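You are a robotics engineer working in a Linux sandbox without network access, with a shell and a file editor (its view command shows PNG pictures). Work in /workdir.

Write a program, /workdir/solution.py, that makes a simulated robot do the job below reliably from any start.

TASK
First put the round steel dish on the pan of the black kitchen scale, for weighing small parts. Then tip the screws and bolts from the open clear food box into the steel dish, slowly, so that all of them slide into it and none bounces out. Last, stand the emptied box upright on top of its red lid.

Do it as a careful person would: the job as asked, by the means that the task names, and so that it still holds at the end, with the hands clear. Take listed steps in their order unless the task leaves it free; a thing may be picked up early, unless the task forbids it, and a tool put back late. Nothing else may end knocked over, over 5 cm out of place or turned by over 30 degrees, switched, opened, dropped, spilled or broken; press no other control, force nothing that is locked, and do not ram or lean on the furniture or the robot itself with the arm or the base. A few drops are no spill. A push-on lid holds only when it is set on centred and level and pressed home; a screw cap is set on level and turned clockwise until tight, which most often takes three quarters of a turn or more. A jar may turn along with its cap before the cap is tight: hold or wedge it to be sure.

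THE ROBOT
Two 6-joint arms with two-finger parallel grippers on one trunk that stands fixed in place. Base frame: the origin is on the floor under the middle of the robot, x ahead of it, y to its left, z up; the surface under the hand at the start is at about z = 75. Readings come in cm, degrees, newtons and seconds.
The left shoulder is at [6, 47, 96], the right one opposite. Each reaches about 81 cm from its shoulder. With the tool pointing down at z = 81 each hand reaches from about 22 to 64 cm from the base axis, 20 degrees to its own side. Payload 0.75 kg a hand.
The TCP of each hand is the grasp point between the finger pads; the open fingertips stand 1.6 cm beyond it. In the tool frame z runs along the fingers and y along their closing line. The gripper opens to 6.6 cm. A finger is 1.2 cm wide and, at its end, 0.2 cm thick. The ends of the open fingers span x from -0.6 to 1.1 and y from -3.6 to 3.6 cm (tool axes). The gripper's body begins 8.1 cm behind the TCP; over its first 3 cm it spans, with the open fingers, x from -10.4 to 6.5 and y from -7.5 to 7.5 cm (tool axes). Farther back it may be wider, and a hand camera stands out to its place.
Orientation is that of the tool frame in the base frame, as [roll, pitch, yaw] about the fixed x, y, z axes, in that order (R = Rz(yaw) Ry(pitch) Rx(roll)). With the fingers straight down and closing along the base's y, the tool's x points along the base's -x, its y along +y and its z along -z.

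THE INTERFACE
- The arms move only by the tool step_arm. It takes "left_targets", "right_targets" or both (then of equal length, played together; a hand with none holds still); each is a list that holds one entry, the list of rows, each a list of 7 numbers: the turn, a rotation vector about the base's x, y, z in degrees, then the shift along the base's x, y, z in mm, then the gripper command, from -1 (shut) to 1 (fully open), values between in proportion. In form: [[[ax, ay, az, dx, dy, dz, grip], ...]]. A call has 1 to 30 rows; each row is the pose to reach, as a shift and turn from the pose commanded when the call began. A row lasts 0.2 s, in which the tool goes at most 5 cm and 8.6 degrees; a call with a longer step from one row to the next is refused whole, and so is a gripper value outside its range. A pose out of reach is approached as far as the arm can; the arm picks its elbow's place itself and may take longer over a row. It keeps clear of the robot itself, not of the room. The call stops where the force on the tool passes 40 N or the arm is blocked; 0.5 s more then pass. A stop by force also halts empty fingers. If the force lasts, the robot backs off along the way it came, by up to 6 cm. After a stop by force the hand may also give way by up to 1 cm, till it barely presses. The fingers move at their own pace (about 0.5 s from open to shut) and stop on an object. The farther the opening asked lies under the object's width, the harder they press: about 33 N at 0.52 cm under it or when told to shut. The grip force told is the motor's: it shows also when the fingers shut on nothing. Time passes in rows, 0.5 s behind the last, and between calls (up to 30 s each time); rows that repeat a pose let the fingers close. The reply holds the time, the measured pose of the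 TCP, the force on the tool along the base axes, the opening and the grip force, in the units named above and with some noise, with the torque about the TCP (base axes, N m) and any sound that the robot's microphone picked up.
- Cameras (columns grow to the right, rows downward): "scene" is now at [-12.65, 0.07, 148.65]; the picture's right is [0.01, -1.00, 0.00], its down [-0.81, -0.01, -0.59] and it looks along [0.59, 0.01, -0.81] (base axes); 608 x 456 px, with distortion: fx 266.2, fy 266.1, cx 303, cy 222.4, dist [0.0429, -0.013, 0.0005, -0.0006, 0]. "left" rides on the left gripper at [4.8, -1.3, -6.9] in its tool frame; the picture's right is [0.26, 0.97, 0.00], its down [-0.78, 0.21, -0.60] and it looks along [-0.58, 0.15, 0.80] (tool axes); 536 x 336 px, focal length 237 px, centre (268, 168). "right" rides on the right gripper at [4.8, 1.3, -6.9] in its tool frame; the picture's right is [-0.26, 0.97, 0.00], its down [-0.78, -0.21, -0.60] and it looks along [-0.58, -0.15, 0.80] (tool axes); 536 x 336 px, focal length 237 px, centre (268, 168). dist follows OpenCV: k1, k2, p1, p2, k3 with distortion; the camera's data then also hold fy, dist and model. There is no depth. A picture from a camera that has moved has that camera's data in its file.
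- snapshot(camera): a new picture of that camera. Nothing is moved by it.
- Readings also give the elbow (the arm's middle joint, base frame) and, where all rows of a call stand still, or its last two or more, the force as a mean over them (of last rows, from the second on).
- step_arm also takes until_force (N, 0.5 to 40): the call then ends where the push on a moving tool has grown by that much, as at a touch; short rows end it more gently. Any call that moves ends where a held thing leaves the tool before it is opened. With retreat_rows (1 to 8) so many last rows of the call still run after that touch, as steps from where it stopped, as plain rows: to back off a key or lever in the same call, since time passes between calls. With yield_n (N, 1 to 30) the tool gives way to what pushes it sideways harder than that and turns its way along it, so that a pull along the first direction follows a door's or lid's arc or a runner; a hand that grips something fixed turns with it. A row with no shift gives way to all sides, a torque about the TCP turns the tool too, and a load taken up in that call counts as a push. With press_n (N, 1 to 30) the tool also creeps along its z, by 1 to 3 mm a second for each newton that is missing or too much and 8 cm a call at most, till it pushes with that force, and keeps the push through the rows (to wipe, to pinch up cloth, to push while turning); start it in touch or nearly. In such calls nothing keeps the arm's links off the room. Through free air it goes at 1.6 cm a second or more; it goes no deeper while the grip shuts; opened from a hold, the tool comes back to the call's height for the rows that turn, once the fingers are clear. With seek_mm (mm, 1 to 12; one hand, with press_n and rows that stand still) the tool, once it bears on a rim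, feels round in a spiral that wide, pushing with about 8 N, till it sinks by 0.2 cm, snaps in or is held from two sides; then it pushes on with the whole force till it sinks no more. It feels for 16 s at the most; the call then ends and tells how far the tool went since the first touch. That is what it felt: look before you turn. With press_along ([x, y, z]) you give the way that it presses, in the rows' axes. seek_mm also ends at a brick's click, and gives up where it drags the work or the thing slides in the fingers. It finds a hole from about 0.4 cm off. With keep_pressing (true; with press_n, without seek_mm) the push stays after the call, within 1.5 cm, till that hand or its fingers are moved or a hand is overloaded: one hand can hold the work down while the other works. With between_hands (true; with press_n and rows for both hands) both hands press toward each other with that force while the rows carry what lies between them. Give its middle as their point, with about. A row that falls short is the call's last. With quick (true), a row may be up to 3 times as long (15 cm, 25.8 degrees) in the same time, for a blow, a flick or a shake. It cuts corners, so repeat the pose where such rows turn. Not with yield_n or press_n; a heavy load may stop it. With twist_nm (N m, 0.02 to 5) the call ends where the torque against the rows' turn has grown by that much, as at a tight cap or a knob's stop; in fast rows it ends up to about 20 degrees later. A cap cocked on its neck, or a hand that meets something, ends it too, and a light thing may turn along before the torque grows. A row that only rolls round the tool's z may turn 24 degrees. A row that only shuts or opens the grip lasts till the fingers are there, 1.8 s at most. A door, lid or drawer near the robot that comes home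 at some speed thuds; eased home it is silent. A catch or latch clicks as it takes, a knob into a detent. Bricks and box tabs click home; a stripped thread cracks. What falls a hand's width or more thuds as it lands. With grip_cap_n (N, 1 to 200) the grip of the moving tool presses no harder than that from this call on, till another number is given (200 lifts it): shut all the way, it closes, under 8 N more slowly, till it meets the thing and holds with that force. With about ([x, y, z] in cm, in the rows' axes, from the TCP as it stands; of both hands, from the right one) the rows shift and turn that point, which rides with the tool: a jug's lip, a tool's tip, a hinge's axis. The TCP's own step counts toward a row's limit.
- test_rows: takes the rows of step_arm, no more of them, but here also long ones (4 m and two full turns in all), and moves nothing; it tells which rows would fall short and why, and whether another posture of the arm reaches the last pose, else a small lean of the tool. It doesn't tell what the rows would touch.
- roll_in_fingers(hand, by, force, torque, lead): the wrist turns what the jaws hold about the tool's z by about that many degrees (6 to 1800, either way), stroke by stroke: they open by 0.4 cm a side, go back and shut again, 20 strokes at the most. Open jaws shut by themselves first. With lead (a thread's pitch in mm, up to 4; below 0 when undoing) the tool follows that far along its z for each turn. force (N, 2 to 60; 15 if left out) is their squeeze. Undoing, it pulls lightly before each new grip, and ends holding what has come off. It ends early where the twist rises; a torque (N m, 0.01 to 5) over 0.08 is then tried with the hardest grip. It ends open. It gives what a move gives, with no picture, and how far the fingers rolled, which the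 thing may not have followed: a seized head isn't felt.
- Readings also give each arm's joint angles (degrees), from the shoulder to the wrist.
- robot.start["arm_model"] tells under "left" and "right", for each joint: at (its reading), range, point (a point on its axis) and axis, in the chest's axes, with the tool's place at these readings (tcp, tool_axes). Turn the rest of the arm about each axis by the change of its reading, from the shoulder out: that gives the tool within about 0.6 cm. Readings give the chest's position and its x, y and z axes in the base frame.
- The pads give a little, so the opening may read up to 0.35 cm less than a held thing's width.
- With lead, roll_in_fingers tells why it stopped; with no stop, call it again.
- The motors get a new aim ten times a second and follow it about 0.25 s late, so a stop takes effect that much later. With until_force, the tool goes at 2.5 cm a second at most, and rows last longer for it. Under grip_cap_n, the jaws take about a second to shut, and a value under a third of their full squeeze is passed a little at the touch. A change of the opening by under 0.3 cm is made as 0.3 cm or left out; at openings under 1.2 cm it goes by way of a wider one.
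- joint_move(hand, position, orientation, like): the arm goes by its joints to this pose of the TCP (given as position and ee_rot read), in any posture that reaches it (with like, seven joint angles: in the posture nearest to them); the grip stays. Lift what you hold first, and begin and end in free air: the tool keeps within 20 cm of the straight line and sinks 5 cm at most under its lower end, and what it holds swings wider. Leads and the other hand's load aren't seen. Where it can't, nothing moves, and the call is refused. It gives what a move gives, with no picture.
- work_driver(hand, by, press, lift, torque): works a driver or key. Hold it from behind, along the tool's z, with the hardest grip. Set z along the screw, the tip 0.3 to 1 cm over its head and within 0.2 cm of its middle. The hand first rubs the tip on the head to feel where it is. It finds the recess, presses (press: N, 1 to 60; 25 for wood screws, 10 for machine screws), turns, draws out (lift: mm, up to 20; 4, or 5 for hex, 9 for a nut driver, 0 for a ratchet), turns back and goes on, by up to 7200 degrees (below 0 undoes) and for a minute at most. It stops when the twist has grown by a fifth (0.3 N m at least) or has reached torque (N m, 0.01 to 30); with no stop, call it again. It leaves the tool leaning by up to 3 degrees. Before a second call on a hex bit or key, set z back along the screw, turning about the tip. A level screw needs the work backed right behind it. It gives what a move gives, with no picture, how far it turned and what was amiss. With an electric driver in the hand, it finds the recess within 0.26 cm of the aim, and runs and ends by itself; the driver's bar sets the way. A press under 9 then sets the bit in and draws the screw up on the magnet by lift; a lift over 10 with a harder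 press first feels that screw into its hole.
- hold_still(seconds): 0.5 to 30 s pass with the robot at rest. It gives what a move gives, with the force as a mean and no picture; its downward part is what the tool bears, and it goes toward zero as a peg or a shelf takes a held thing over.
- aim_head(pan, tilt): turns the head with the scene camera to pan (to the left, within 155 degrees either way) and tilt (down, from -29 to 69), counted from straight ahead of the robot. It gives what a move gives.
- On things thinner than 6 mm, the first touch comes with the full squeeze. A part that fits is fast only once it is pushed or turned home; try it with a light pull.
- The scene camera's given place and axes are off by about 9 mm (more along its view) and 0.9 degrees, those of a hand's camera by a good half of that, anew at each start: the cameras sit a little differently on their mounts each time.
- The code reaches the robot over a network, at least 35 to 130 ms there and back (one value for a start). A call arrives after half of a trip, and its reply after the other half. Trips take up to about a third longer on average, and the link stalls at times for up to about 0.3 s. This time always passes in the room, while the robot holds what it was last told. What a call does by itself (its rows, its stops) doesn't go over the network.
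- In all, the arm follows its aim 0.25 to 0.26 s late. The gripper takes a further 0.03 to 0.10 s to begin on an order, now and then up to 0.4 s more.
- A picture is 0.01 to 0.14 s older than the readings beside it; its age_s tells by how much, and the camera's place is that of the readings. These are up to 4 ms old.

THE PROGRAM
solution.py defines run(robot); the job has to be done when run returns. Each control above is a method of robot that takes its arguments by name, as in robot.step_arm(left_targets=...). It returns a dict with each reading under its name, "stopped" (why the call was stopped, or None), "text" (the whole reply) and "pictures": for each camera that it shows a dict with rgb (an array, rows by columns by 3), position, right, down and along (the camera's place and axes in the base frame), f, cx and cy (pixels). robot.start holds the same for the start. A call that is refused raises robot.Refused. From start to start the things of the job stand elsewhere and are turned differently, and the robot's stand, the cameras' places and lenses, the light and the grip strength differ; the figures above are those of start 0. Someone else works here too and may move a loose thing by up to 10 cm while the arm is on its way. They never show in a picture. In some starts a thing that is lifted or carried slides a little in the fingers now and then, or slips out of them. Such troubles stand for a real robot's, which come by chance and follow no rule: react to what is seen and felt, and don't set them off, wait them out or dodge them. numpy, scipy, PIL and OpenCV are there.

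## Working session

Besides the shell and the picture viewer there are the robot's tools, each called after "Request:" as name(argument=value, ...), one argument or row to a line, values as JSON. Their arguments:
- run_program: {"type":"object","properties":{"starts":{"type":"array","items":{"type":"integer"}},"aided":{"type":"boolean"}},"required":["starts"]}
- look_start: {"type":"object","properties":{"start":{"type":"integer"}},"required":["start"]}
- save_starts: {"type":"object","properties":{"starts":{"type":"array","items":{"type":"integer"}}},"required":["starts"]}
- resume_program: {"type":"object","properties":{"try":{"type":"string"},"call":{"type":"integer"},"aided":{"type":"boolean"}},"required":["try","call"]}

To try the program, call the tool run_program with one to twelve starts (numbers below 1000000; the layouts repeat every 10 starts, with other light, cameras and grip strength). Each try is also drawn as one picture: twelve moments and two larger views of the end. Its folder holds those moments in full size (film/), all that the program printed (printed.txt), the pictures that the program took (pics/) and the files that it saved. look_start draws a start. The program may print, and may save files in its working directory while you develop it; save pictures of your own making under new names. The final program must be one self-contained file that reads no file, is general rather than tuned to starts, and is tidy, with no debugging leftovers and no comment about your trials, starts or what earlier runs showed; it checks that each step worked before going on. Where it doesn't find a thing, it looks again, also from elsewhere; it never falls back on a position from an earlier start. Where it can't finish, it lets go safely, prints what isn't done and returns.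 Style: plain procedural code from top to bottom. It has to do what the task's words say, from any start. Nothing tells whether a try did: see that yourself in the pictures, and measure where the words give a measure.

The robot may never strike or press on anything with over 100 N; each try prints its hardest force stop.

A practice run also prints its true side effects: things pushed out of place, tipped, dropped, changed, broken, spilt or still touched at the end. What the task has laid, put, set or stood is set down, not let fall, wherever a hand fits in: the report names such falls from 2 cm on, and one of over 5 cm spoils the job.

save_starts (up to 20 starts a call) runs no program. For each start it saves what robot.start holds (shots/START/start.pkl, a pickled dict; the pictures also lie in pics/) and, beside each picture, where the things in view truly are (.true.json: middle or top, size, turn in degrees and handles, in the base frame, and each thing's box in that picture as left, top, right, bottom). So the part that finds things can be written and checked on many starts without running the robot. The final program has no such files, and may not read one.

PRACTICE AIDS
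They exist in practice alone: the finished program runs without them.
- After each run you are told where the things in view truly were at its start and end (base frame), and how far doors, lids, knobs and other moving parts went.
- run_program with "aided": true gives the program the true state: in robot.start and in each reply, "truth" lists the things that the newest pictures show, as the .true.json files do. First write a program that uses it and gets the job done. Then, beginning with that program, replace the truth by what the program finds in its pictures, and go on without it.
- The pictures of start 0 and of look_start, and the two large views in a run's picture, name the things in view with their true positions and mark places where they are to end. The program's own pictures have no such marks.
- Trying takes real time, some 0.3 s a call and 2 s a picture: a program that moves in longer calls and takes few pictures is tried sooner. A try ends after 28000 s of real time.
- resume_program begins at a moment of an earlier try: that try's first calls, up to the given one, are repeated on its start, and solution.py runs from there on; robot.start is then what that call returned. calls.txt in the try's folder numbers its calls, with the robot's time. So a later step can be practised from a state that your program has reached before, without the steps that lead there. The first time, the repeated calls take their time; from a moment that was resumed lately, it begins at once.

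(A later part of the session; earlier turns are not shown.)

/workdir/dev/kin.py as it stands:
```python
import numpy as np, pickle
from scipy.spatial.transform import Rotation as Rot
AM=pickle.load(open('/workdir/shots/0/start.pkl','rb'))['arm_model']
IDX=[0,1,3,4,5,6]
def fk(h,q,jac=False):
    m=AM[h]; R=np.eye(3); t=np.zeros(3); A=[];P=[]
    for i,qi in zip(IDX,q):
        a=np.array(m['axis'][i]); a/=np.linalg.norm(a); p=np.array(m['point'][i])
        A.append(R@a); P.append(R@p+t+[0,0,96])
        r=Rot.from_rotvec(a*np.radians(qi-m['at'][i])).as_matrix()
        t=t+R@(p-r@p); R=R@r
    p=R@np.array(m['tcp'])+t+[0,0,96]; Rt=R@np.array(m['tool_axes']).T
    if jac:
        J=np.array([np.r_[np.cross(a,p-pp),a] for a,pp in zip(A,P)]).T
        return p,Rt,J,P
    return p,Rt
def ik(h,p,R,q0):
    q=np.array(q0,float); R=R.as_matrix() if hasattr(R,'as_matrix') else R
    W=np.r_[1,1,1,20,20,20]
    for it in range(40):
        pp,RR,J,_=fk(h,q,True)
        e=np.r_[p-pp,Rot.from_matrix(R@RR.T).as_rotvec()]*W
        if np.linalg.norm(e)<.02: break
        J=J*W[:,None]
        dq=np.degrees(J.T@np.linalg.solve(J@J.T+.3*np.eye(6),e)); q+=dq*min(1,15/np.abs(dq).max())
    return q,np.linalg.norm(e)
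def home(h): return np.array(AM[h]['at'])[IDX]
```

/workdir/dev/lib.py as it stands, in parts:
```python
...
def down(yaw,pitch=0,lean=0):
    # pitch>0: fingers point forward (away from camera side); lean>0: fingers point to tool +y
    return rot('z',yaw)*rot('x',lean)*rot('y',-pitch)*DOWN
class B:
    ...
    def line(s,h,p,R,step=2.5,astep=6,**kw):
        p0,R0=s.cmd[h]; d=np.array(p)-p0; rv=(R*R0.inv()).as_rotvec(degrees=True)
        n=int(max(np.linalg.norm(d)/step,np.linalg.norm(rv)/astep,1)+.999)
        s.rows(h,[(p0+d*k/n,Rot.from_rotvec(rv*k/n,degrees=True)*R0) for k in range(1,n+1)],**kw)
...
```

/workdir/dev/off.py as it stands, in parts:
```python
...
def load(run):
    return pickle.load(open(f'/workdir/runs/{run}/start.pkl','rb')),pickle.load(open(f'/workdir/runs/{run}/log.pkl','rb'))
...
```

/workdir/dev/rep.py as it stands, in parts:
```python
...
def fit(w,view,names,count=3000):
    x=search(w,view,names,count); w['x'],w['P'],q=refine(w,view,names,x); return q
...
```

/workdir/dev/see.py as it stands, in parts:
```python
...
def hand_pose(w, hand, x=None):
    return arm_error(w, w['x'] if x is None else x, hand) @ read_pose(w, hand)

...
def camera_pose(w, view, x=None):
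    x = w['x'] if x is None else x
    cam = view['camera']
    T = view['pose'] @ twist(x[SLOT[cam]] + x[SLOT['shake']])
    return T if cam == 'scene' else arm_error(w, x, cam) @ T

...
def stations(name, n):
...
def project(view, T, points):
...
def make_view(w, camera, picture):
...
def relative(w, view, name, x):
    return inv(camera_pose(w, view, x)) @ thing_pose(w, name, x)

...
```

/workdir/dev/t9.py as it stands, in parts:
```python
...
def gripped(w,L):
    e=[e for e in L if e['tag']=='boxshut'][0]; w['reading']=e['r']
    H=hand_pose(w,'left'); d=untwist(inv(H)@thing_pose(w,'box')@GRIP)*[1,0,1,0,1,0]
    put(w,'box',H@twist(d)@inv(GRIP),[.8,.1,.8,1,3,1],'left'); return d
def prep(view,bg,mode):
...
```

View /workdir/m.png

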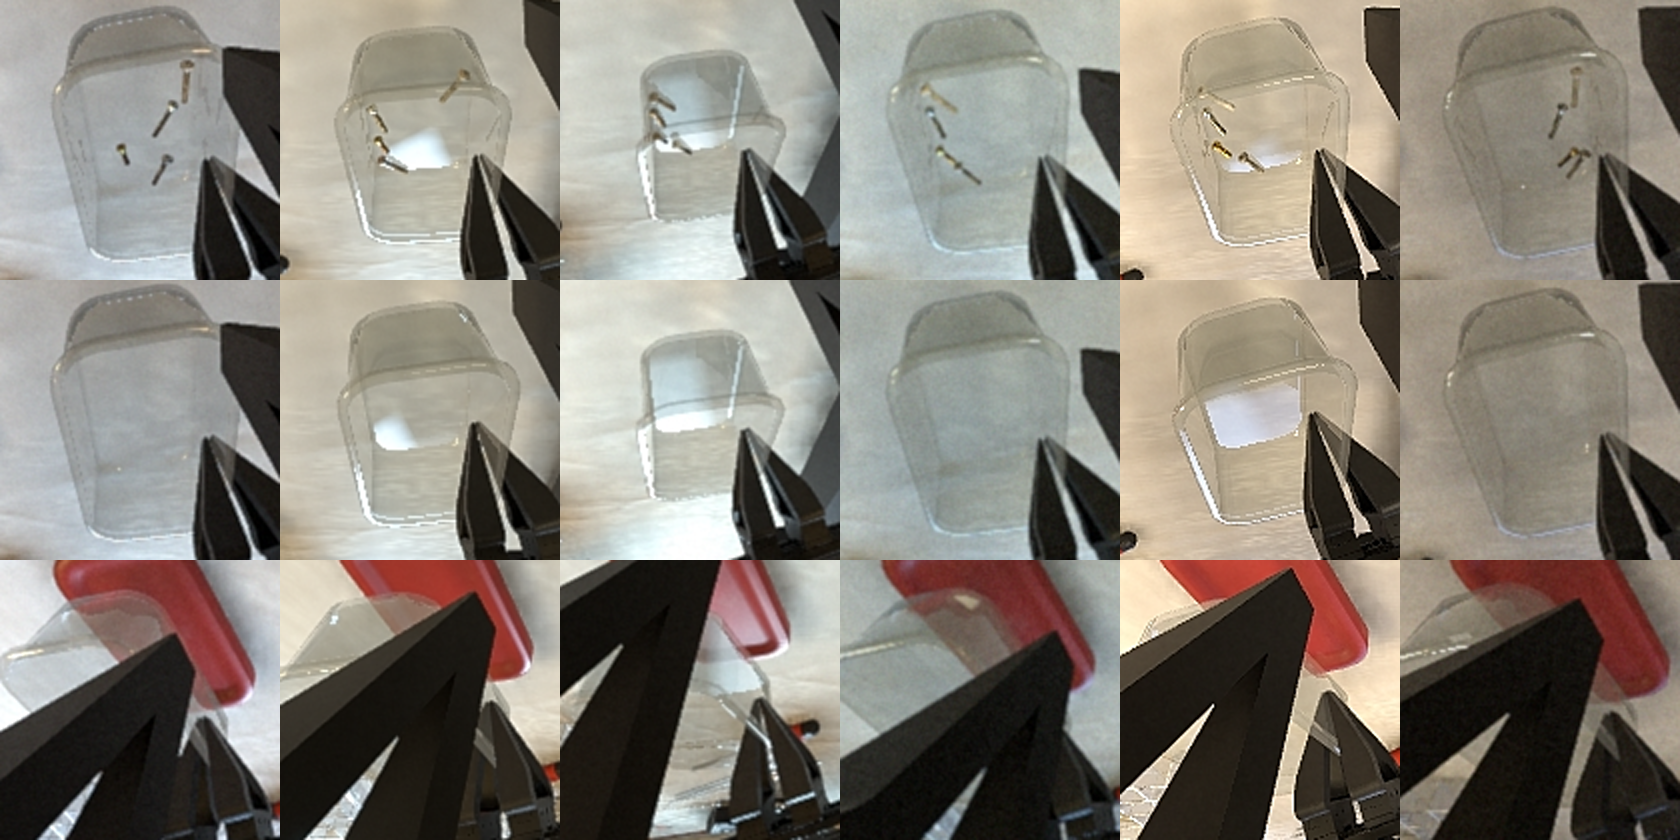

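```bash
cd /workdir/dev; cat > t11.py <<'E'
from t9 import *
from kin import ik,home
def specks(w,v):
    T=relative(w,v,'box',w['x']); core,out=stations('box',40)
    uv=project(v,T,np.vstack([core+1.5*out+[0,0,.3],core+1.5*out+[0,0,.8]]))
    blue=cv2.GaussianBlur(v['rgb'][...,2].astype(np.float32),(0,0),1)
    closed=cv2.morphologyEx(blue,cv2.MORPH_CLOSE,np.ones((9,9),np.uint8))
    m=np.zeros(blue.shape,np.uint8); cv2.fillConvexPoly(m,cv2.convexHull(np.rint(uv).astype(np.int32)),1)
    med=np.median(blue[m>0]); around=np.minimum(closed,cv2.medianBlur(blue.astype(np.uint8),15))
    grip=project(v,inv(camera_pose(w,v))@hand_pose(w,'left'),np.array([[0,0,1.6],[0,0,-8]]))
    cv2.line(m,*[tuple(np.rint(p).astype(int)) for p in grip],0,int(3*v['f']/np.linalg.norm(T[:3,3])))
    d=(1-blue/around)[m>0]
    return [int((d>t).sum()) for t in (.1,.15,.2,.25)]
for run in sys.argv[1:]:
    st,L=load(run); w0=pickle.load(open(f'/tmp/w_{run}.pkl','rb')); gripped(w0,L); o=[]
    for e in L:
        if e['cam']=='right' and e['tag'] in('full','empty'):
            w=copy.deepcopy(w0); w['reading']=e['r']; v=make_view(w,'right',e['pic']); prep(v,None,1); fit(w,v,['box']); o.append(specks(w,v))
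    print(run,o)
S=np.array([6,-47,96])
for ray in ([-.42,-.11,.9],[-.58,-.15,.8]):
  for t,d in (([38,20,82],28),([33,30,82],28),([57,20,80],32),([52,30,80],32)):
    t=np.array(t); yaw=np.degrees(np.arctan2(*(t-S)[1::-1]))+10
    for pitch in range(0,60,5):
        R=down(yaw,pitch); p=t-R.apply(np.array([4.8,1.3,-6.9])+d*np.array(ray))
        if np.linalg.norm(p-R.apply([0,0,20])-S)<57: break
    print(ray,t,'pitch',pitch,'tcp',p,'elev',np.degrees(np.arcsin(-R.apply(ray)[2])).round(),ik('right',p,R,home('right'))[0])
E
python3 t11.py 007_start1{0,2,3,4,5,6}
```

```text
007_start10 [[396, 255, 206, 157], [112, 4, 0, 0]]
007_start12 [[188, 146, 107, 67], [20, 8, 0, 0]]
007_start13 [[183, 132, 100, 72], [49, 25, 4, 0]]
007_start14 [[252, 166, 99, 60], [25, 1, 0, 0]]
007_start15 [[183, 128, 99, 79], [9, 4, 0, 0]]
007_start16 [[322, 224, 156, 96], [55, 20, 0, 0]]
[-0.42, -0.11, 0.9] [38 20 82] pitch 25 tcp [32.53  6.95 95.64] elev 40.0 [ 62.1   34.9   61.71   6.05  59.09 -14.41]
[-0.42, -0.11, 0.9] [33 30 82] pitch 35 tcp [28.62 14.3  93.  ] elev 30.0 [ 67.46  42.13  57.26  10.35  46.84 -18.06]
[-0.42, -0.11, 0.9] [57 20 80] pitch 35 tcp [46.03  3.56 92.98] elev 30.0 [ 49.27  40.04  61.1   10.83  45.17 -18.82]
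[-0.42, -0.11, 0.9] [52 30 80] pitch 45 tcp [42.24 10.61 89.38] elev 20.0 [ 54.91  45.91  61.73  20.41  29.87 -28.11]
[-0.58, -0.15, 0.8] [38 20 82] pitch 15 tcp [31.17  6.26 94.01] elev 39.0 [ 63.78  40.12  53.33   2.89  71.87 -11.28]
[-0.58, -0.15, 0.8] [33 30 82] pitch 30 tcp [27.28 13.05 89.7 ] elev 24.0 [ 68.62  42.73  60.74   8.15  47.4  -16.07]
[-0.58, -0.15, 0.8] [57 20 80] pitch 25 tcp [44.55  3.5  91.13] elev 29.0 [ 51.11  45.16  51.92   5.71  58.54 -13.58]
[-0.58, -0.15, 0.8] [52 30 80] pitch 35 tcp [40.9  10.69 87.43] elev 19.0 [ 56.74  50.51  52.38  10.34  43.25 -17.84]/workdir/dev/t11.py:12: RuntimeWarning: divide by zero encountered in divide
  d=(1-blue/around)[m>0]
```

```bash
cd /workdir; ls; ls dev; cat dev/see.py
```

```text
dev
m.png
m1.png
m2.png
m_left.png
m_right.png
pics
runs
shots
solution.py
start0
z.png
__pycache__
calplan.py
exp006.py
geo.py
kin.py
lib.py
mont.py
off.py
ov.py
plan.py
plan2.py
rep.py
see.py
shapefit.py
shapes.pkl
showlog.py
t1.py
t10.py
t11.py
t2.py
t3.py
t4.py
t5.py
t6.py
t7.py
t8.py
t9.py
import cv2
import numpy as np
from scipy.ndimage import map_coordinates
from scipy.spatial.transform import Rotation

TABLE = 75.0
SHAPES = {
    'scale': dict(core=(8.95, 6.45), rings=[(2.05, 0.0), (2.0, 1.77)], rims=[]),
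    'lid': dict(core=(5.38, 1.77), rings=[(3.08, -0.7), (3.0, 0.82)], rims=[]),
    'dish': dict(core=(0.0, 0.0), rings=[(6.1, 1.0), (7.38, 4.2)], rims=[1]),
    'box': dict(core=(5.35, 1.78), rings=[(1.78, 0.3), (2.3, 6.05), (2.76, 6.07), (2.78, 5.65)], rims=[1]),
    'display': dict(core=(1.2, 3.0), rings=[(0.1, 0.0)], rims=[0]),
}
PARTS = ['left arm', 'right arm', 'left', 'right', 'scene', 'scale', 'lid', 'dish', 'box', 'shake']
SLOT = {name: slice(6 * i, 6 * i + 6) for i, name in enumerate(PARTS)}
JOINTS = [0, 1, 3, 4, 5, 6]
BINS = 12

def pose(position=(0, 0, 0), rotation=np.eye(3)):
    T = np.eye(4); T[:3, :3] = rotation; T[:3, 3] = position
    return T

def twist(v):
    v = np.asarray(v, float)
    T = np.zeros(v.shape[:-1] + (4, 4))
    T[..., :3, :3] = Rotation.from_rotvec(v[..., 3:], degrees=True).as_matrix()
    T[..., :3, 3] = v[..., :3]; T[..., 3, 3] = 1
    return T

def untwist(T):
    return np.r_[T[:3, 3], Rotation.from_matrix(T[:3, :3]).as_rotvec(degrees=True)]
inv = np.linalg.inv

def new_world(start):
    sigma = np.r_[[1.5, 1, 1, 3.5, 2, 3] * 2, [.35, .35, .6, .4, .4, .4] * 2, [.5, .5, .8, 1.3, .8, .8], [1e-3] * 30]
    return dict(x=np.zeros(len(sigma)), P=np.diag(sigma ** 2), things={}, model=start['arm_model'], reading=start, rng=np.random.default_rng(0))

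def arm_error(w, x, hand):
    """The true hand pose is this transform times the read one."""
    r, model = w['reading'], w['model'][hand]
    chest = pose(r['chest position'], np.transpose(r['chest axes']))
    turn = np.subtract(r[hand + '_joint angles'], model['at'])[JOINTS]
    axes, points = np.array(model['axis'])[JOINTS], np.array(model['point'])[JOINTS]
    chains = []
    for angles in (turn + x[SLOT[hand + ' arm']], turn):
        T = chest
        for R, p in zip(Rotation.from_rotvec(axes * angles[:, None], degrees=True).as_matrix(), points):
            T = T @ pose(p - R @ p, R)
        chains.append(T)
    return chains[0] @ inv(chains[1])

def read_pose(w, hand):
    r = w['reading']
    return pose(r[hand + '_position'], Rotation.from_euler('xyz', r[hand + '_ee_rot'], degrees=True).as_matrix())

def hand_pose(w, hand, x=None):
    return arm_error(w, w['x'] if x is None else x, hand) @ read_pose(w, hand)

def thing_pose(w, name, x=None):
    x = w['x'] if x is None else x
    hand, T = w['things'][name]
    if hand:
        return hand_pose(w, hand, x) @ twist(x[SLOT[name]]) @ T
    return T @ twist(x[SLOT[name]])

def camera_pose(w, view, x=None):
    x = w['x'] if x is None else x
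    cam = view['camera']
    T = view['pose'] @ twist(x[SLOT[cam]] + x[SLOT['shake']])
    return T if cam == 'scene' else arm_error(w, x, cam) @ T

def put(w, name, T, sigma, hand=None):
    w['things'][name] = (hand, inv(hand_pose(w, hand)) @ T if hand else T)
    reset(w, name, sigma)

def reset(w, name, sigma):
    s = SLOT[name]
    w['x'][s] = 0; w['P'][s] = 0; w['P'][:, s] = 0
    loosen(w, name, sigma)

def loosen(w, name, sigma):
    w['P'][SLOT[name], SLOT[name]] += np.diag(np.square(sigma))

def stations(name, n):
    (a, b), r = SHAPES[name]['core'], max(r for r, _ in SHAPES[name]['rings'])
    angle = np.radians(np.concatenate([np.linspace(0, 90, 10) + 90 * k for k in range(4)] + [[360]]))
    corner = np.repeat([(a, b), (-a, b), (-a, -b), (a, -b), (a, b)], 10, axis=0)[:41]
    edge = corner + r * np.c_[np.cos(angle), np.sin(angle)]
    length = np.r_[0, np.cumsum(np.linalg.norm(np.diff(edge, axis=0), axis=1))]
    at = (np.arange(n) + .5) / n * length[-1]
    cx, cy, angle = (np.interp(at, length, v) for v in (*corner.T, angle))
    return np.c_[cx, cy, np.zeros(n)], np.c_[np.cos(angle), np.sin(angle), np.zeros(n)]

def surface(name, n):
    """Ring points, their tangents, the normals of the faces under and over them, and which are always edges."""
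    core, out = stations(name, n)
    rings, up = np.array(SHAPES[name]['rings']), np.array([0, 0, 1.0])
    points = np.concatenate([core + r * out + z * up for r, z in rings])
    steps = np.vstack([(1, 0), np.diff(rings, axis=0), (-1, 0)])
    faces = np.concatenate([dz * out - dr * up for dr, dz in steps])
    rim = np.repeat([k in SHAPES[name]['rims'] for k in range(len(rings))], n)
    return points, np.tile(np.cross(up, out), (len(rings), 1)), faces[:-n], faces[n:], rim

def project(view, T, points):
    c = points @ np.swapaxes(T[..., :3, :3], -1, -2) + T[..., None, :3, 3]
    depth = np.maximum(c[..., 2], 1e-3)
    x, y = np.clip(c[..., 0] / depth, -1.6, 1.6), np.clip(c[..., 1] / depth, -1.6, 1.6)
    k1, k2, p1, p2, k3 = view.get('dist', np.zeros(5))
    if k1 or k2:
        r2 = x * x + y * y; s = 1 + r2 * (k1 + r2 * (k2 + r2 * k3))
        x, y = x * s + 2 * p1 * x * y + p2 * (r2 + 2 * x * x), y * s + p1 * (r2 + 2 * y * y) + 2 * p2 * x * y
    return np.stack([view['f'] * x + view['cx'], view.get('fy', view['f']) * y + view['cy']], -1)

def outline(view, name, T, n):
    points, tangents, under, over, rim = surface(name, n)
    eye = inv(T)[..., :3, 3]
    facing = [eye @ f.T > (f * points).sum(1) for f in (under, over)]
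    uv = project(view, T, points)
    along = project(view, T, points + .05 * tangents) - uv
    size = np.array(view['free'].shape[::-1])
    pixel = np.clip(np.rint(uv), 0, size - 1).astype(int)
    shown = ((facing[0] != facing[1]) | rim) & view['free'][pixel[..., 1], pixel[..., 0]]
    length = np.hypot(along[..., 0], along[..., 1])
    shown = shown * np.minimum(1, length / .05 * np.linalg.norm(eye, axis=-1, keepdims=True) / view['f'])
    return points, uv, pixel, np.arctan2(along[..., 0], -along[..., 1]), shown

def make_view(w, camera, picture):
    view = dict(picture, camera=camera)
    reset(w, 'shake', [.1, .1, .3, .05, .05, .05] if camera == 'scene' else [.08, .08, .15, .15, .15, .15])
    axes = np.transpose([picture['right'], picture['down'], picture['along']])
    view['pose'] = pose(picture['position'], Rotation.from_matrix(axes).as_matrix())
    r, g, b = cv2.GaussianBlur(picture['rgb'].astype(np.float32), (0, 0), .9).transpose(2, 0, 1)
    colour = np.dstack([(r + g + b) / 3, r - g, (r + g) / 2 - b])
    light = cv2.GaussianBlur(colour[..., 0], (0, 0), 8)[..., None] + 60
    view['gx'], view['gy'] = (cv2.Sobel(colour, cv2.CV_32F, *d, scale=1 / 8) / light for d in ((1, 0), (0, 1)))
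    free = np.zeros(r.shape, np.uint8); free[4:-4, 4:-4] = 1
    if camera != 'scene' and w['reading'][camera + '_opening'] > 5:
        for finger in FINGERS:
            finger = np.array(finger)
            if camera == 'right': finger[:, 0] = r.shape[1] - finger[:, 0]
            cv2.fillPoly(free, [finger], 0)
    view['free'] = free > 0
    v, u = np.mgrid[-6:7, -6:7]
    maps, crests = [], []
    for a in np.arange(BINS) * np.pi / BINS:
        across, along = np.cos(a) * u + np.sin(a) * v, np.cos(a) * v - np.sin(a) * u
        streak = np.exp(-.5 * (across / .5) ** 2 - .5 * (along / LONG) ** 2)
        d = cv2.filter2D(np.cos(a) * view['gx'] + np.sin(a) * view['gy'], -1, streak / streak.sum())
        maps.append(np.sqrt((d * d).sum(2)))
        crests.append(maps[-1] >= .9 * cv2.dilate(maps[-1], np.uint8((abs(across) < 2.3) & (abs(along) < .6))))
    maps = np.array(maps)
    view['floor'] = floor = FL * np.median(maps) + .002
    grey = colour[..., 0]
    tints = {'scale': grey < .5 * np.percentile(grey, 70), 'lid': r > 1.45 * g + 10}
    view['tint'] = {name: cv2.dilate(m.astype(np.uint8), np.ones((7, 7), np.uint8)) for name, m in tints.items()}
    e = np.maximum(maps - 1.5 * np.roll(maps, BINS // 2, 0), 0)
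    e = e / (e + floor) * crests * free * (maps > .8 * maps.max(0))
    view['edges'] = []
    for k, s in ((7, 2), (3, 1.3), (2, .6)):
        disc = cv2.getStructuringElement(cv2.MORPH_ELLIPSE, (k | 1, k | 1))
        m = np.array([cv2.GaussianBlur(cv2.dilate(m, disc), (0, 0), s) for m in e])
        view['edges'].append(m - cv2.GaussianBlur(m.mean(0), (0, 0), 8))
    return view
FINGERS = [[(0, 80), (192, 78), (198, 125), (85, 336), (0, 336)], [(335, 150), (352, 122), (536, 250), (536, 336), (372, 336)]]

def support(view, name, T, level, n=40):
    _, _, pixel, angle, shown = outline(view, name, T, n)
    e = view['edges'][level][np.rint(angle * BINS / np.pi).astype(int) % BINS, pixel[..., 1], pixel[..., 0]]
    if name in view['tint']:
        e = e * view['tint'][name][pixel[..., 1], pixel[..., 0]]
    return (e * shown).sum(-1) / n

def relative(w, view, name, x):
    return inv(camera_pose(w, view, x)) @ thing_pose(w, name, x)

def sensitivity(w, view, name, x):
    T = relative(w, view, name, x); back = inv(T)
    J = np.zeros((6, len(x)))
    parts = {'shake', view['camera'], view['camera'] + ' arm', name, str(w['things'][name][0]) + ' arm'} & set(PARTS)
    for part in parts:
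        for i in range(SLOT[part].start, SLOT[part].stop):
            d = np.zeros(len(x)); d[i] = .01
            J[:, i] = untwist(back @ relative(w, view, name, x + d)) / .01
    return T, J

def search(w, view, names, count=3000):
    lin = [(name, *sensitivity(w, view, name, w['x'])) for name in names]
    L = np.linalg.cholesky(w['P'] + 1e-9 * np.eye(len(w['x'])))
    _, s, V = np.linalg.svd(np.vstack([J * np.c_[[1, 1, 1, .15, .15, .15]] for _, _, J in lin]) @ L, full_matrices=False)
    modes = L @ V.T
    finest = np.minimum(1, .04 / s)
    z = np.vstack([np.zeros(len(s)), w['rng'].normal(size=(count, len(s))) * 1.3])
    steps = 9
    for k in range(steps):
        dx = z @ modes.T
        score = sum(support(view, name, T @ twist(dx @ J.T), min(k // 3, 2)) for name, T, J in lin) - .004 * (z * z).sum(1)
        best = z[np.argsort(-score)[:max(8, 60 >> k // 2)]]
        spread = .35 * finest ** ((k + 1) / steps)
        z = np.vstack([best, np.repeat(best, 800 // len(best), 0)])
        z[len(best):] += w['rng'].normal(size=z[len(best):].shape) * spread
    return w['x'] + modes @ best[0]

def edge_offsets(view, uv, angle, reach):
    normal = np.c_[np.cos(angle), np.sin(angle)]
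    t = np.arange(-reach, reach + .01, .25)
    line = (uv[:, None] + t[:, None] * normal[:, None]).astype(np.float32)
    gx, gy = (cv2.remap(view[g], line, None, cv2.INTER_CUBIC) for g in ('gx', 'gy'))
    c, s = normal.T[:, :, None, None]
    across, along = np.linalg.norm(c * gx + s * gy, axis=2), np.linalg.norm(c * gy - s * gx, axis=2)
    peak = np.zeros(across.shape, bool)
    peak[:, 1:-1] = (across[:, 1:-1] >= across[:, :-2]) & (across[:, 1:-1] > across[:, 2:])
    e = np.maximum(across - 1.5 * along, 0); e = e / (e + view['floor']) * peak
    pick = np.argmax(e * np.exp(-.5 * (t / reach) ** 2), 1)
    return normal, t[pick], e[np.arange(len(uv)), pick]

def refine(w, view, names, x, n=120):
    prior = inv(w['P'] + 1e-9 * np.eye(len(x)))
    quality = {}
    for reach in (4, 3, 2.5, 2.5):
        H, g = prior.copy(), prior @ (w['x'] - x)
        for name in names:
            T, J = sensitivity(w, view, name, x)
            points, uv, _, angle, share = outline(view, name, T, n); shown = share > 0
            quality[name] = (0, 0, 0)
            if shown.sum() < 10: continue
            normal, offset, strength = edge_offsets(view, uv[shown], angle[shown], reach)
            moved = project(view, T @ twist(.01 * np.eye(6)), points[shown])
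            A = ((moved - uv[shown]) * normal).sum(2).T / .01 @ J
            weight = share[shown] * strength * (strength > .2) / (1 + (offset / (.4 * reach)) ** 2) / (NOISE ** 2 + (MODEL[name] * view['f'] / np.linalg.norm(T[:3, 3])) ** 2)
            H += A.T @ (A * weight[:, None]); g += A.T @ (weight * offset)
            quality[name] = (np.mean((strength > .45) & (abs(offset) < 1.2)), share.sum() / n, support(view,name,T,2,n)/share.sum()*n)
            view['fit ' + name] = (np.nonzero(shown)[0], normal, uv[shown] + offset[:, None] * normal, weight)
        x = x + np.linalg.solve(H, g)
    return x, inv(H), quality
NOISE = 1.0

def hide(w, view, name, margin=3):
    uv = project(view, relative(w, view, name, w['x']), surface(name, 40)[0])
    mask = np.zeros(view['free'].shape, np.uint8)
    cv2.fillConvexPoly(mask, cv2.convexHull(np.rint(uv).astype(np.int32)), 1)
    view['free'] = view['free'] & (cv2.dilate(mask, np.ones((margin, margin), np.uint8)) == 0)
LONG=2.5
FL=4
MODEL={'scale':.1,'lid':.1,'dish':.1,'box':.3}
```

```bash
cd /workdir; cat solution.py; cat dev/lib.py
```

```text
import sys,os; sys.path.insert(0,'/workdir/dev')
from lib import *
def run(robot):
    b=B(robot); old=sys.stdout; sys.stdout=open('log.txt','w')
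    pickle.dump({k:v for k,v in robot.start.items() if k!='pictures'},open('start.pkl','wb'))
    try: go(b)
    finally: b.save(); sys.stdout.close(); sys.stdout=old
D='steel parts dish'; X='food box'
def C(b,n): return np.array(b.T(n)['centre'])
def look(h,target,R,d):
    s=1 if h=='left' else -1
    return np.array(target)-R.apply(np.array([4.8,-1.3*s,-6.9])+d*np.array([-.325,.08*s,.94]))
def snaps(b,tag,*cams):
    for c in cams: b.snap(c,tag)
def go(b):
    b.move('left',[25,40,105],down(0),fix=0)
    b.move('right',[25,-40,105],down(0),fix=0)
    b.r=b.robot.aim_head(pan=0,tilt=42); b.snap('scene','survey')
    pan=np.array(b.T('kitchen scale pan')['top']); lid=C(b,'lid'); dish=C(b,D)
    for k,v in enumerate([(0,25,10),(-80,15,10),(10,-20,-45),(60,-10,-10)]):
        R=down(*v); b.move('left',look('left',pan*.75+lid*.25,R,30),R,fix=0); b.snap('left','cal%d'%k)
    b.move('left',[25,40,105],down(0),fix=0)
    for k,v in enumerate([(70,10,0),(0,-15,45),(0,10,15)]):
        R=down(*v); b.move('right',look('right',pan*.7+dish*.3,R,30),R,fix=0); b.snap('right','cal%d'%k)
    b.snap('scene','cal')
    for k in range(3):
        for j in range(3):
            c=C(b,D); R=down(0,0,23)
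            g=np.array([c[0],c[1]-6.8,78.7]); z=R.as_matrix()[:,2]
            b.move('right',g-z*11+[-5,4,0],R,grip=1); snaps(b,'dishlook','right','scene')
            b.move('right',g-z*5,R,grip=1); snaps(b,'dishnear','right','scene')
            if np.linalg.norm(C(b,D)-c)<.5: break
            print('MOVED dish')
        b.move('right',g,R,step=1); snaps(b,'dishat','right'); b.tell(D)
        b.setgrip('right',-1,4); b.tell(D); snaps(b,'dishshut','right','scene')
        b.shift('right',[0,0,6.3],step=1); snaps(b,'dishup','right','scene'); b.tell(D)
        pan=np.array(b.T('kitchen scale pan')['top'])
        if b.r['right_opening']>.1:
            c2=C(b,D); p,_=b.pose('right')
            b.move('right',p+[pan[0]-c2[0],pan[1]-c2[1],0],R); b.tell(D)
        if b.r['right_opening']>.1: break
        print('LOST dish'); b.shift('right',[0,0,8],grip=0.3)
    snaps(b,'dishover','right','scene')
    pan=np.array(b.T('kitchen scale pan')['top']); c2=C(b,D)
    b.shift('right',[pan[0]-c2[0],pan[1]-c2[1],-2.2]); b.tell(D)
    b.shift('right',[0,0,-5],step=.2,until_force=5); b.tell(D); snaps(b,'dishdown','right','scene')
    b.setgrip('right',-.3,4); b.tell(D)
    b.shift('right',-z*8); b.tell(D); b.setgrip('right',1); snaps(b,'dishleft','right','scene')
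    dish=C(b,D); c=C(b,X); home=c.copy()
    watch=(dish+[4,-16,12],down(112,18))
    b.move('right',*watch,fix=0,grip=1); snaps(b,'watch','right','scene')
    yaw=15
    for k in range(3):
        for j in range(3):
            c=C(b,X); Rb=rot('z',b.T(X)['yaw'])
            G=(np.array([-2.5,-4.0,4.8]),rot('x',10)*down(0,25))
            pb=np.array([c[0],c[1],75.]); R=Rb*G[1]; g=pb+Rb.apply(G[0]); z=R.as_matrix()[:,2]
            b.move('left',g+R.apply([4,3,-11]),R,grip=1); snaps(b,'boxlook','left','scene')
            b.move('left',g-z*5,R); snaps(b,'boxnear','left','scene')
            if np.linalg.norm(C(b,X)-c)<.5: break
            print('MOVED box')
        b.move('left',g,R,step=1); b.tell(X); snaps(b,'boxat','left')
        b.setgrip('left',-1,4); snaps(b,'boxshut','left','scene'); b.tell(X)
        p,Rr=b.pose('left'); c=C(b,X); Rb=rot('z',b.T(X)['yaw']); pb=c-[0,0,3.05]
        G=(Rb.inv().apply(p-pb),Rb.inv()*Rr)
        def inhand():
            p,Rr=b.pose('left'); print('   INHAND',Rr.inv().apply(C(b,X)-p).round(1))
        inhand()
        b.shift('left',[0,0,5],step=1); b.tell(X); inhand(); snaps(b,'boxup','left','scene','right')
        if b.r['left_opening']>.1: break
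        print('LOST box'); b.shift('left',[0,0,3],grip=0.3); b.screws()
    def show(tag):
        Rb=rot('z',-90); pb=np.array([home[0],home[1]+2,80])
        b.move('left',Rb.apply(G[0])+pb,Rb*G[1],astep=4); inhand()
        R=down(80,15); b.move('right',look('right',pb+[1,0,3],R,26),R,fix=0); snaps(b,tag,'left','scene','right')
    show('full'); b.move('right',*watch,fix=0); snaps(b,'watch2','right')
    dish=C(b,D)
    u=np.array([1,1,0])/2**.5
    lip=np.array([5.6,2.0,6.1])+2.5*u; heel=np.array([5,1.6,0])+1.7*u
    def at(th,up=0):
        Rb=rot('z',yaw)*Rot.from_rotvec(np.cross([0,0,1],u)*th,degrees=True)
        a,h=Rb.apply([lip,heel]); pb=np.array([dish[0]-.5,dish[1]-.8,79.9+up])-np.r_[(a+h)[:2]/2,min(a[2],h[2])]
        pb+=max(0,55-th)/55*np.array([-2,22,0])
        return Rb.apply(G[0])+pb,Rb*G[1],pb+Rb.apply([0,0,3.05])
    b.shift('left',[0,0,5])
    b.move('left',*at(5,5.5)[:2],fix=0,step=1.5,astep=4); b.tell(X); inhand()
    b.rows('left',[at(t,5.5)[:2] for t in np.arange(7,62,2)]); b.show('left'); snaps(b,'pour61high','left','scene','right'); b.tell(X); inhand()
    dish=C(b,D)
    bias=at(61,5.5)[2]-C(b,X)
    for up in (3,1.5,0.5):
        b.line('left',at(61,up)[0]+bias,at(61)[1],step=.5); err=at(61,up)[2]-C(b,X); bias+=err; print('down',up,err.round(1))
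    snaps(b,'pour61','left','scene','right')
    for t0 in range(61,120,4):
        b.rows('left',[(at(t)[0]+bias,at(t)[1]) for t in np.arange(t0+1,t0+4.1,1)])
        err=at(t0+4)[2]-C(b,X); bias+=err*.7; b.show('left')
        if t0 in(77,97,117): snaps(b,'pour%d'%(t0+4),'left','scene','right')
        print(t0+4,b.T(X)['tilt'],'err',err.round(1),b.r['left_opening'],b.T(D)['tilt'],end=''); b.screws()
    inhand()
    b.shift('left',[0,0,7])
    b.rows('left',[(at(t,6)[0]+bias,at(t)[1]) for t in np.arange(116,4,-4)]); b.show('left'); inhand()
    snaps(b,'poured','right','scene'); b.screws()
    show('empty')
    lid=C(b,'lid'); Rb=rot('z',-90); pb=np.array([lid[0],lid[1],81])
    b.move('left',Rb.apply(G[0])+pb,Rb*G[1]); b.tell(X,'lid'); inhand()
    R=down(60,15); b.move('right',look('right',pb+[1,0,0],R,30),R,fix=0)
    snaps(b,'lidover','left','scene','right')
    d=C(b,'lid')-C(b,X); d[2]=-3
    b.shift('left',d); b.tell(X)
    d=C(b,'lid')-C(b,X); d[2]=-.5
    b.shift('left',d); b.tell(X)
    b.shift('left',[0,0,-4],step=.2,until_force=5); b.tell(X,'lid')
    snaps(b,'liddown','left','scene','right')
    b.setgrip('left',-.3,4); b.tell(X,'lid')
    b.shift('left',b.pose('left')[1].apply([0,0,-7])); b.shift('left',b.pose('left')[1].apply([4,3,-5]),grip=1); b.tell(X,'lid',D)
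    snaps(b,'end','left','scene','right')
import numpy as np, pickle, time
from scipy.spatial.transform import Rotation as Rot
def rot(ax,a): return Rot.from_euler(ax,a,degrees=True)
DOWN=Rot.from_matrix(np.diag([-1.,1,-1]))
def down(yaw,pitch=0,lean=0):
    # pitch>0: fingers point forward (away from camera side); lean>0: fingers point to tool +y
    return rot('z',yaw)*rot('x',lean)*rot('y',-pitch)*DOWN
class B:
    def __init__(s,robot):
        s.robot=robot; s.r=robot.start; s.log=[]; s.grip={'left':1,'right':1}
        for h in s.grip:
            if s.r[h+'_opening']<3: s.grip[h]=-1
        s.cmd={h:s.pose(h) for h in s.grip}; s.truth=robot.start.get('truth')
    def pose(s,h):
        return np.array(s.r[h+'_position'],float), Rot.from_euler('xyz',s.r[h+'_ee_rot'],degrees=True)
    def rows(s,h,poses,grip=None,**kw):
        if grip is not None: s.grip[h]=grip
        for i in range(0,len(poses),30):
            p0,R0=s.cmd[h]
            rows=[[float(v) for v in [*(R*R0.inv()).as_rotvec(degrees=True),*((p-p0)*10),s.grip[h]]] for p,R in poses[i:i+30]]
            s.r=s.robot.step_arm(**{h+'_targets':[rows]},**kw)
            s.cmd[h]=poses[i:i+30][-1]; s.truth=s.r.get('truth')
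            if s.r['stopped']:
                print('STOP',s.r['stopped']); s.cmd[h]=s.pose(h); break
    def line(s,h,p,R,step=2.5,astep=6,**kw):
        p0,R0=s.cmd[h]; d=np.array(p)-p0; rv=(R*R0.inv()).as_rotvec(degrees=True)
        n=int(max(np.linalg.norm(d)/step,np.linalg.norm(rv)/astep,1)+.999)
        s.rows(h,[(p0+d*k/n,Rot.from_rotvec(rv*k/n,degrees=True)*R0) for k in range(1,n+1)],**kw)
    def show(s,h,tag=''):
        p1,R1=s.pose(h); p,R=s.cmd[h]
        print(tag,h,'t',s.r['time_s'],'pos',p1,'lag',np.round(p1-p,2),np.round((R1*R.inv()).as_rotvec(degrees=True),1),'F',s.r[h+'_wrist_force'],'open',s.r[h+'_opening'],s.r[h+'_grip_force'],[l for l in s.r['text'].split('\n') if not l.startswith(('left_','right_','left j','right j','chest','head','time_s'))])
    def move(s,h,p,R,fix=1,tag='',**kw):
        p=np.array(p,float)
        s.line(h,p,R,**kw)
        for _ in range(fix):
            p1,R1=s.pose(h); pc,Rc=s.cmd[h]
            if np.linalg.norm(p1-p)<.15 or s.r['stopped']: break
            s.line(h,pc+p-p1,R*R1.inv()*Rc)
        s.show(h,tag)
    def shift(s,h,d,tag='',**kw):
        pc,Rc=s.cmd[h]; s.line(h,pc+d,Rc,**kw); s.show(h,tag)
    def setgrip(s,h,g,n=3,**kw):
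        s.rows(h,[s.cmd[h]]*n,grip=g,**kw); s.show(h,'grip')
    def snap(s,c,tag=''):
        r=s.robot.snapshot(camera=c); s.truth=r.get('truth')
        s.log.append(dict(tag=tag,cam=c,pic=dict(r['pictures'][c]),r={k:v for k,v in s.r.items() if k!='pictures'},truth=s.truth))
        return r['pictures'][c]
    def T(s,name):
        t=s.truth['things'] if isinstance(s.truth,dict) else s.truth
        for x in t:
            if x['name']==name: return x
    def tell(s,*names):
        for n in names:
            x=s.T(n)
            print('   TRUE',n,x and (x['centre'],x['yaw'],x['tilt'],x['foot_top_z']))
    def screws(s):
        t=s.truth['things'] if isinstance(s.truth,dict) else s.truth
        print('   SCREWS',[(x['name'][:5],x['centre']) for x in t if x['name'].endswith(('bolt','screw'))])
    def save(s): pickle.dump(s.log,open('log.pkl','wb'))
```

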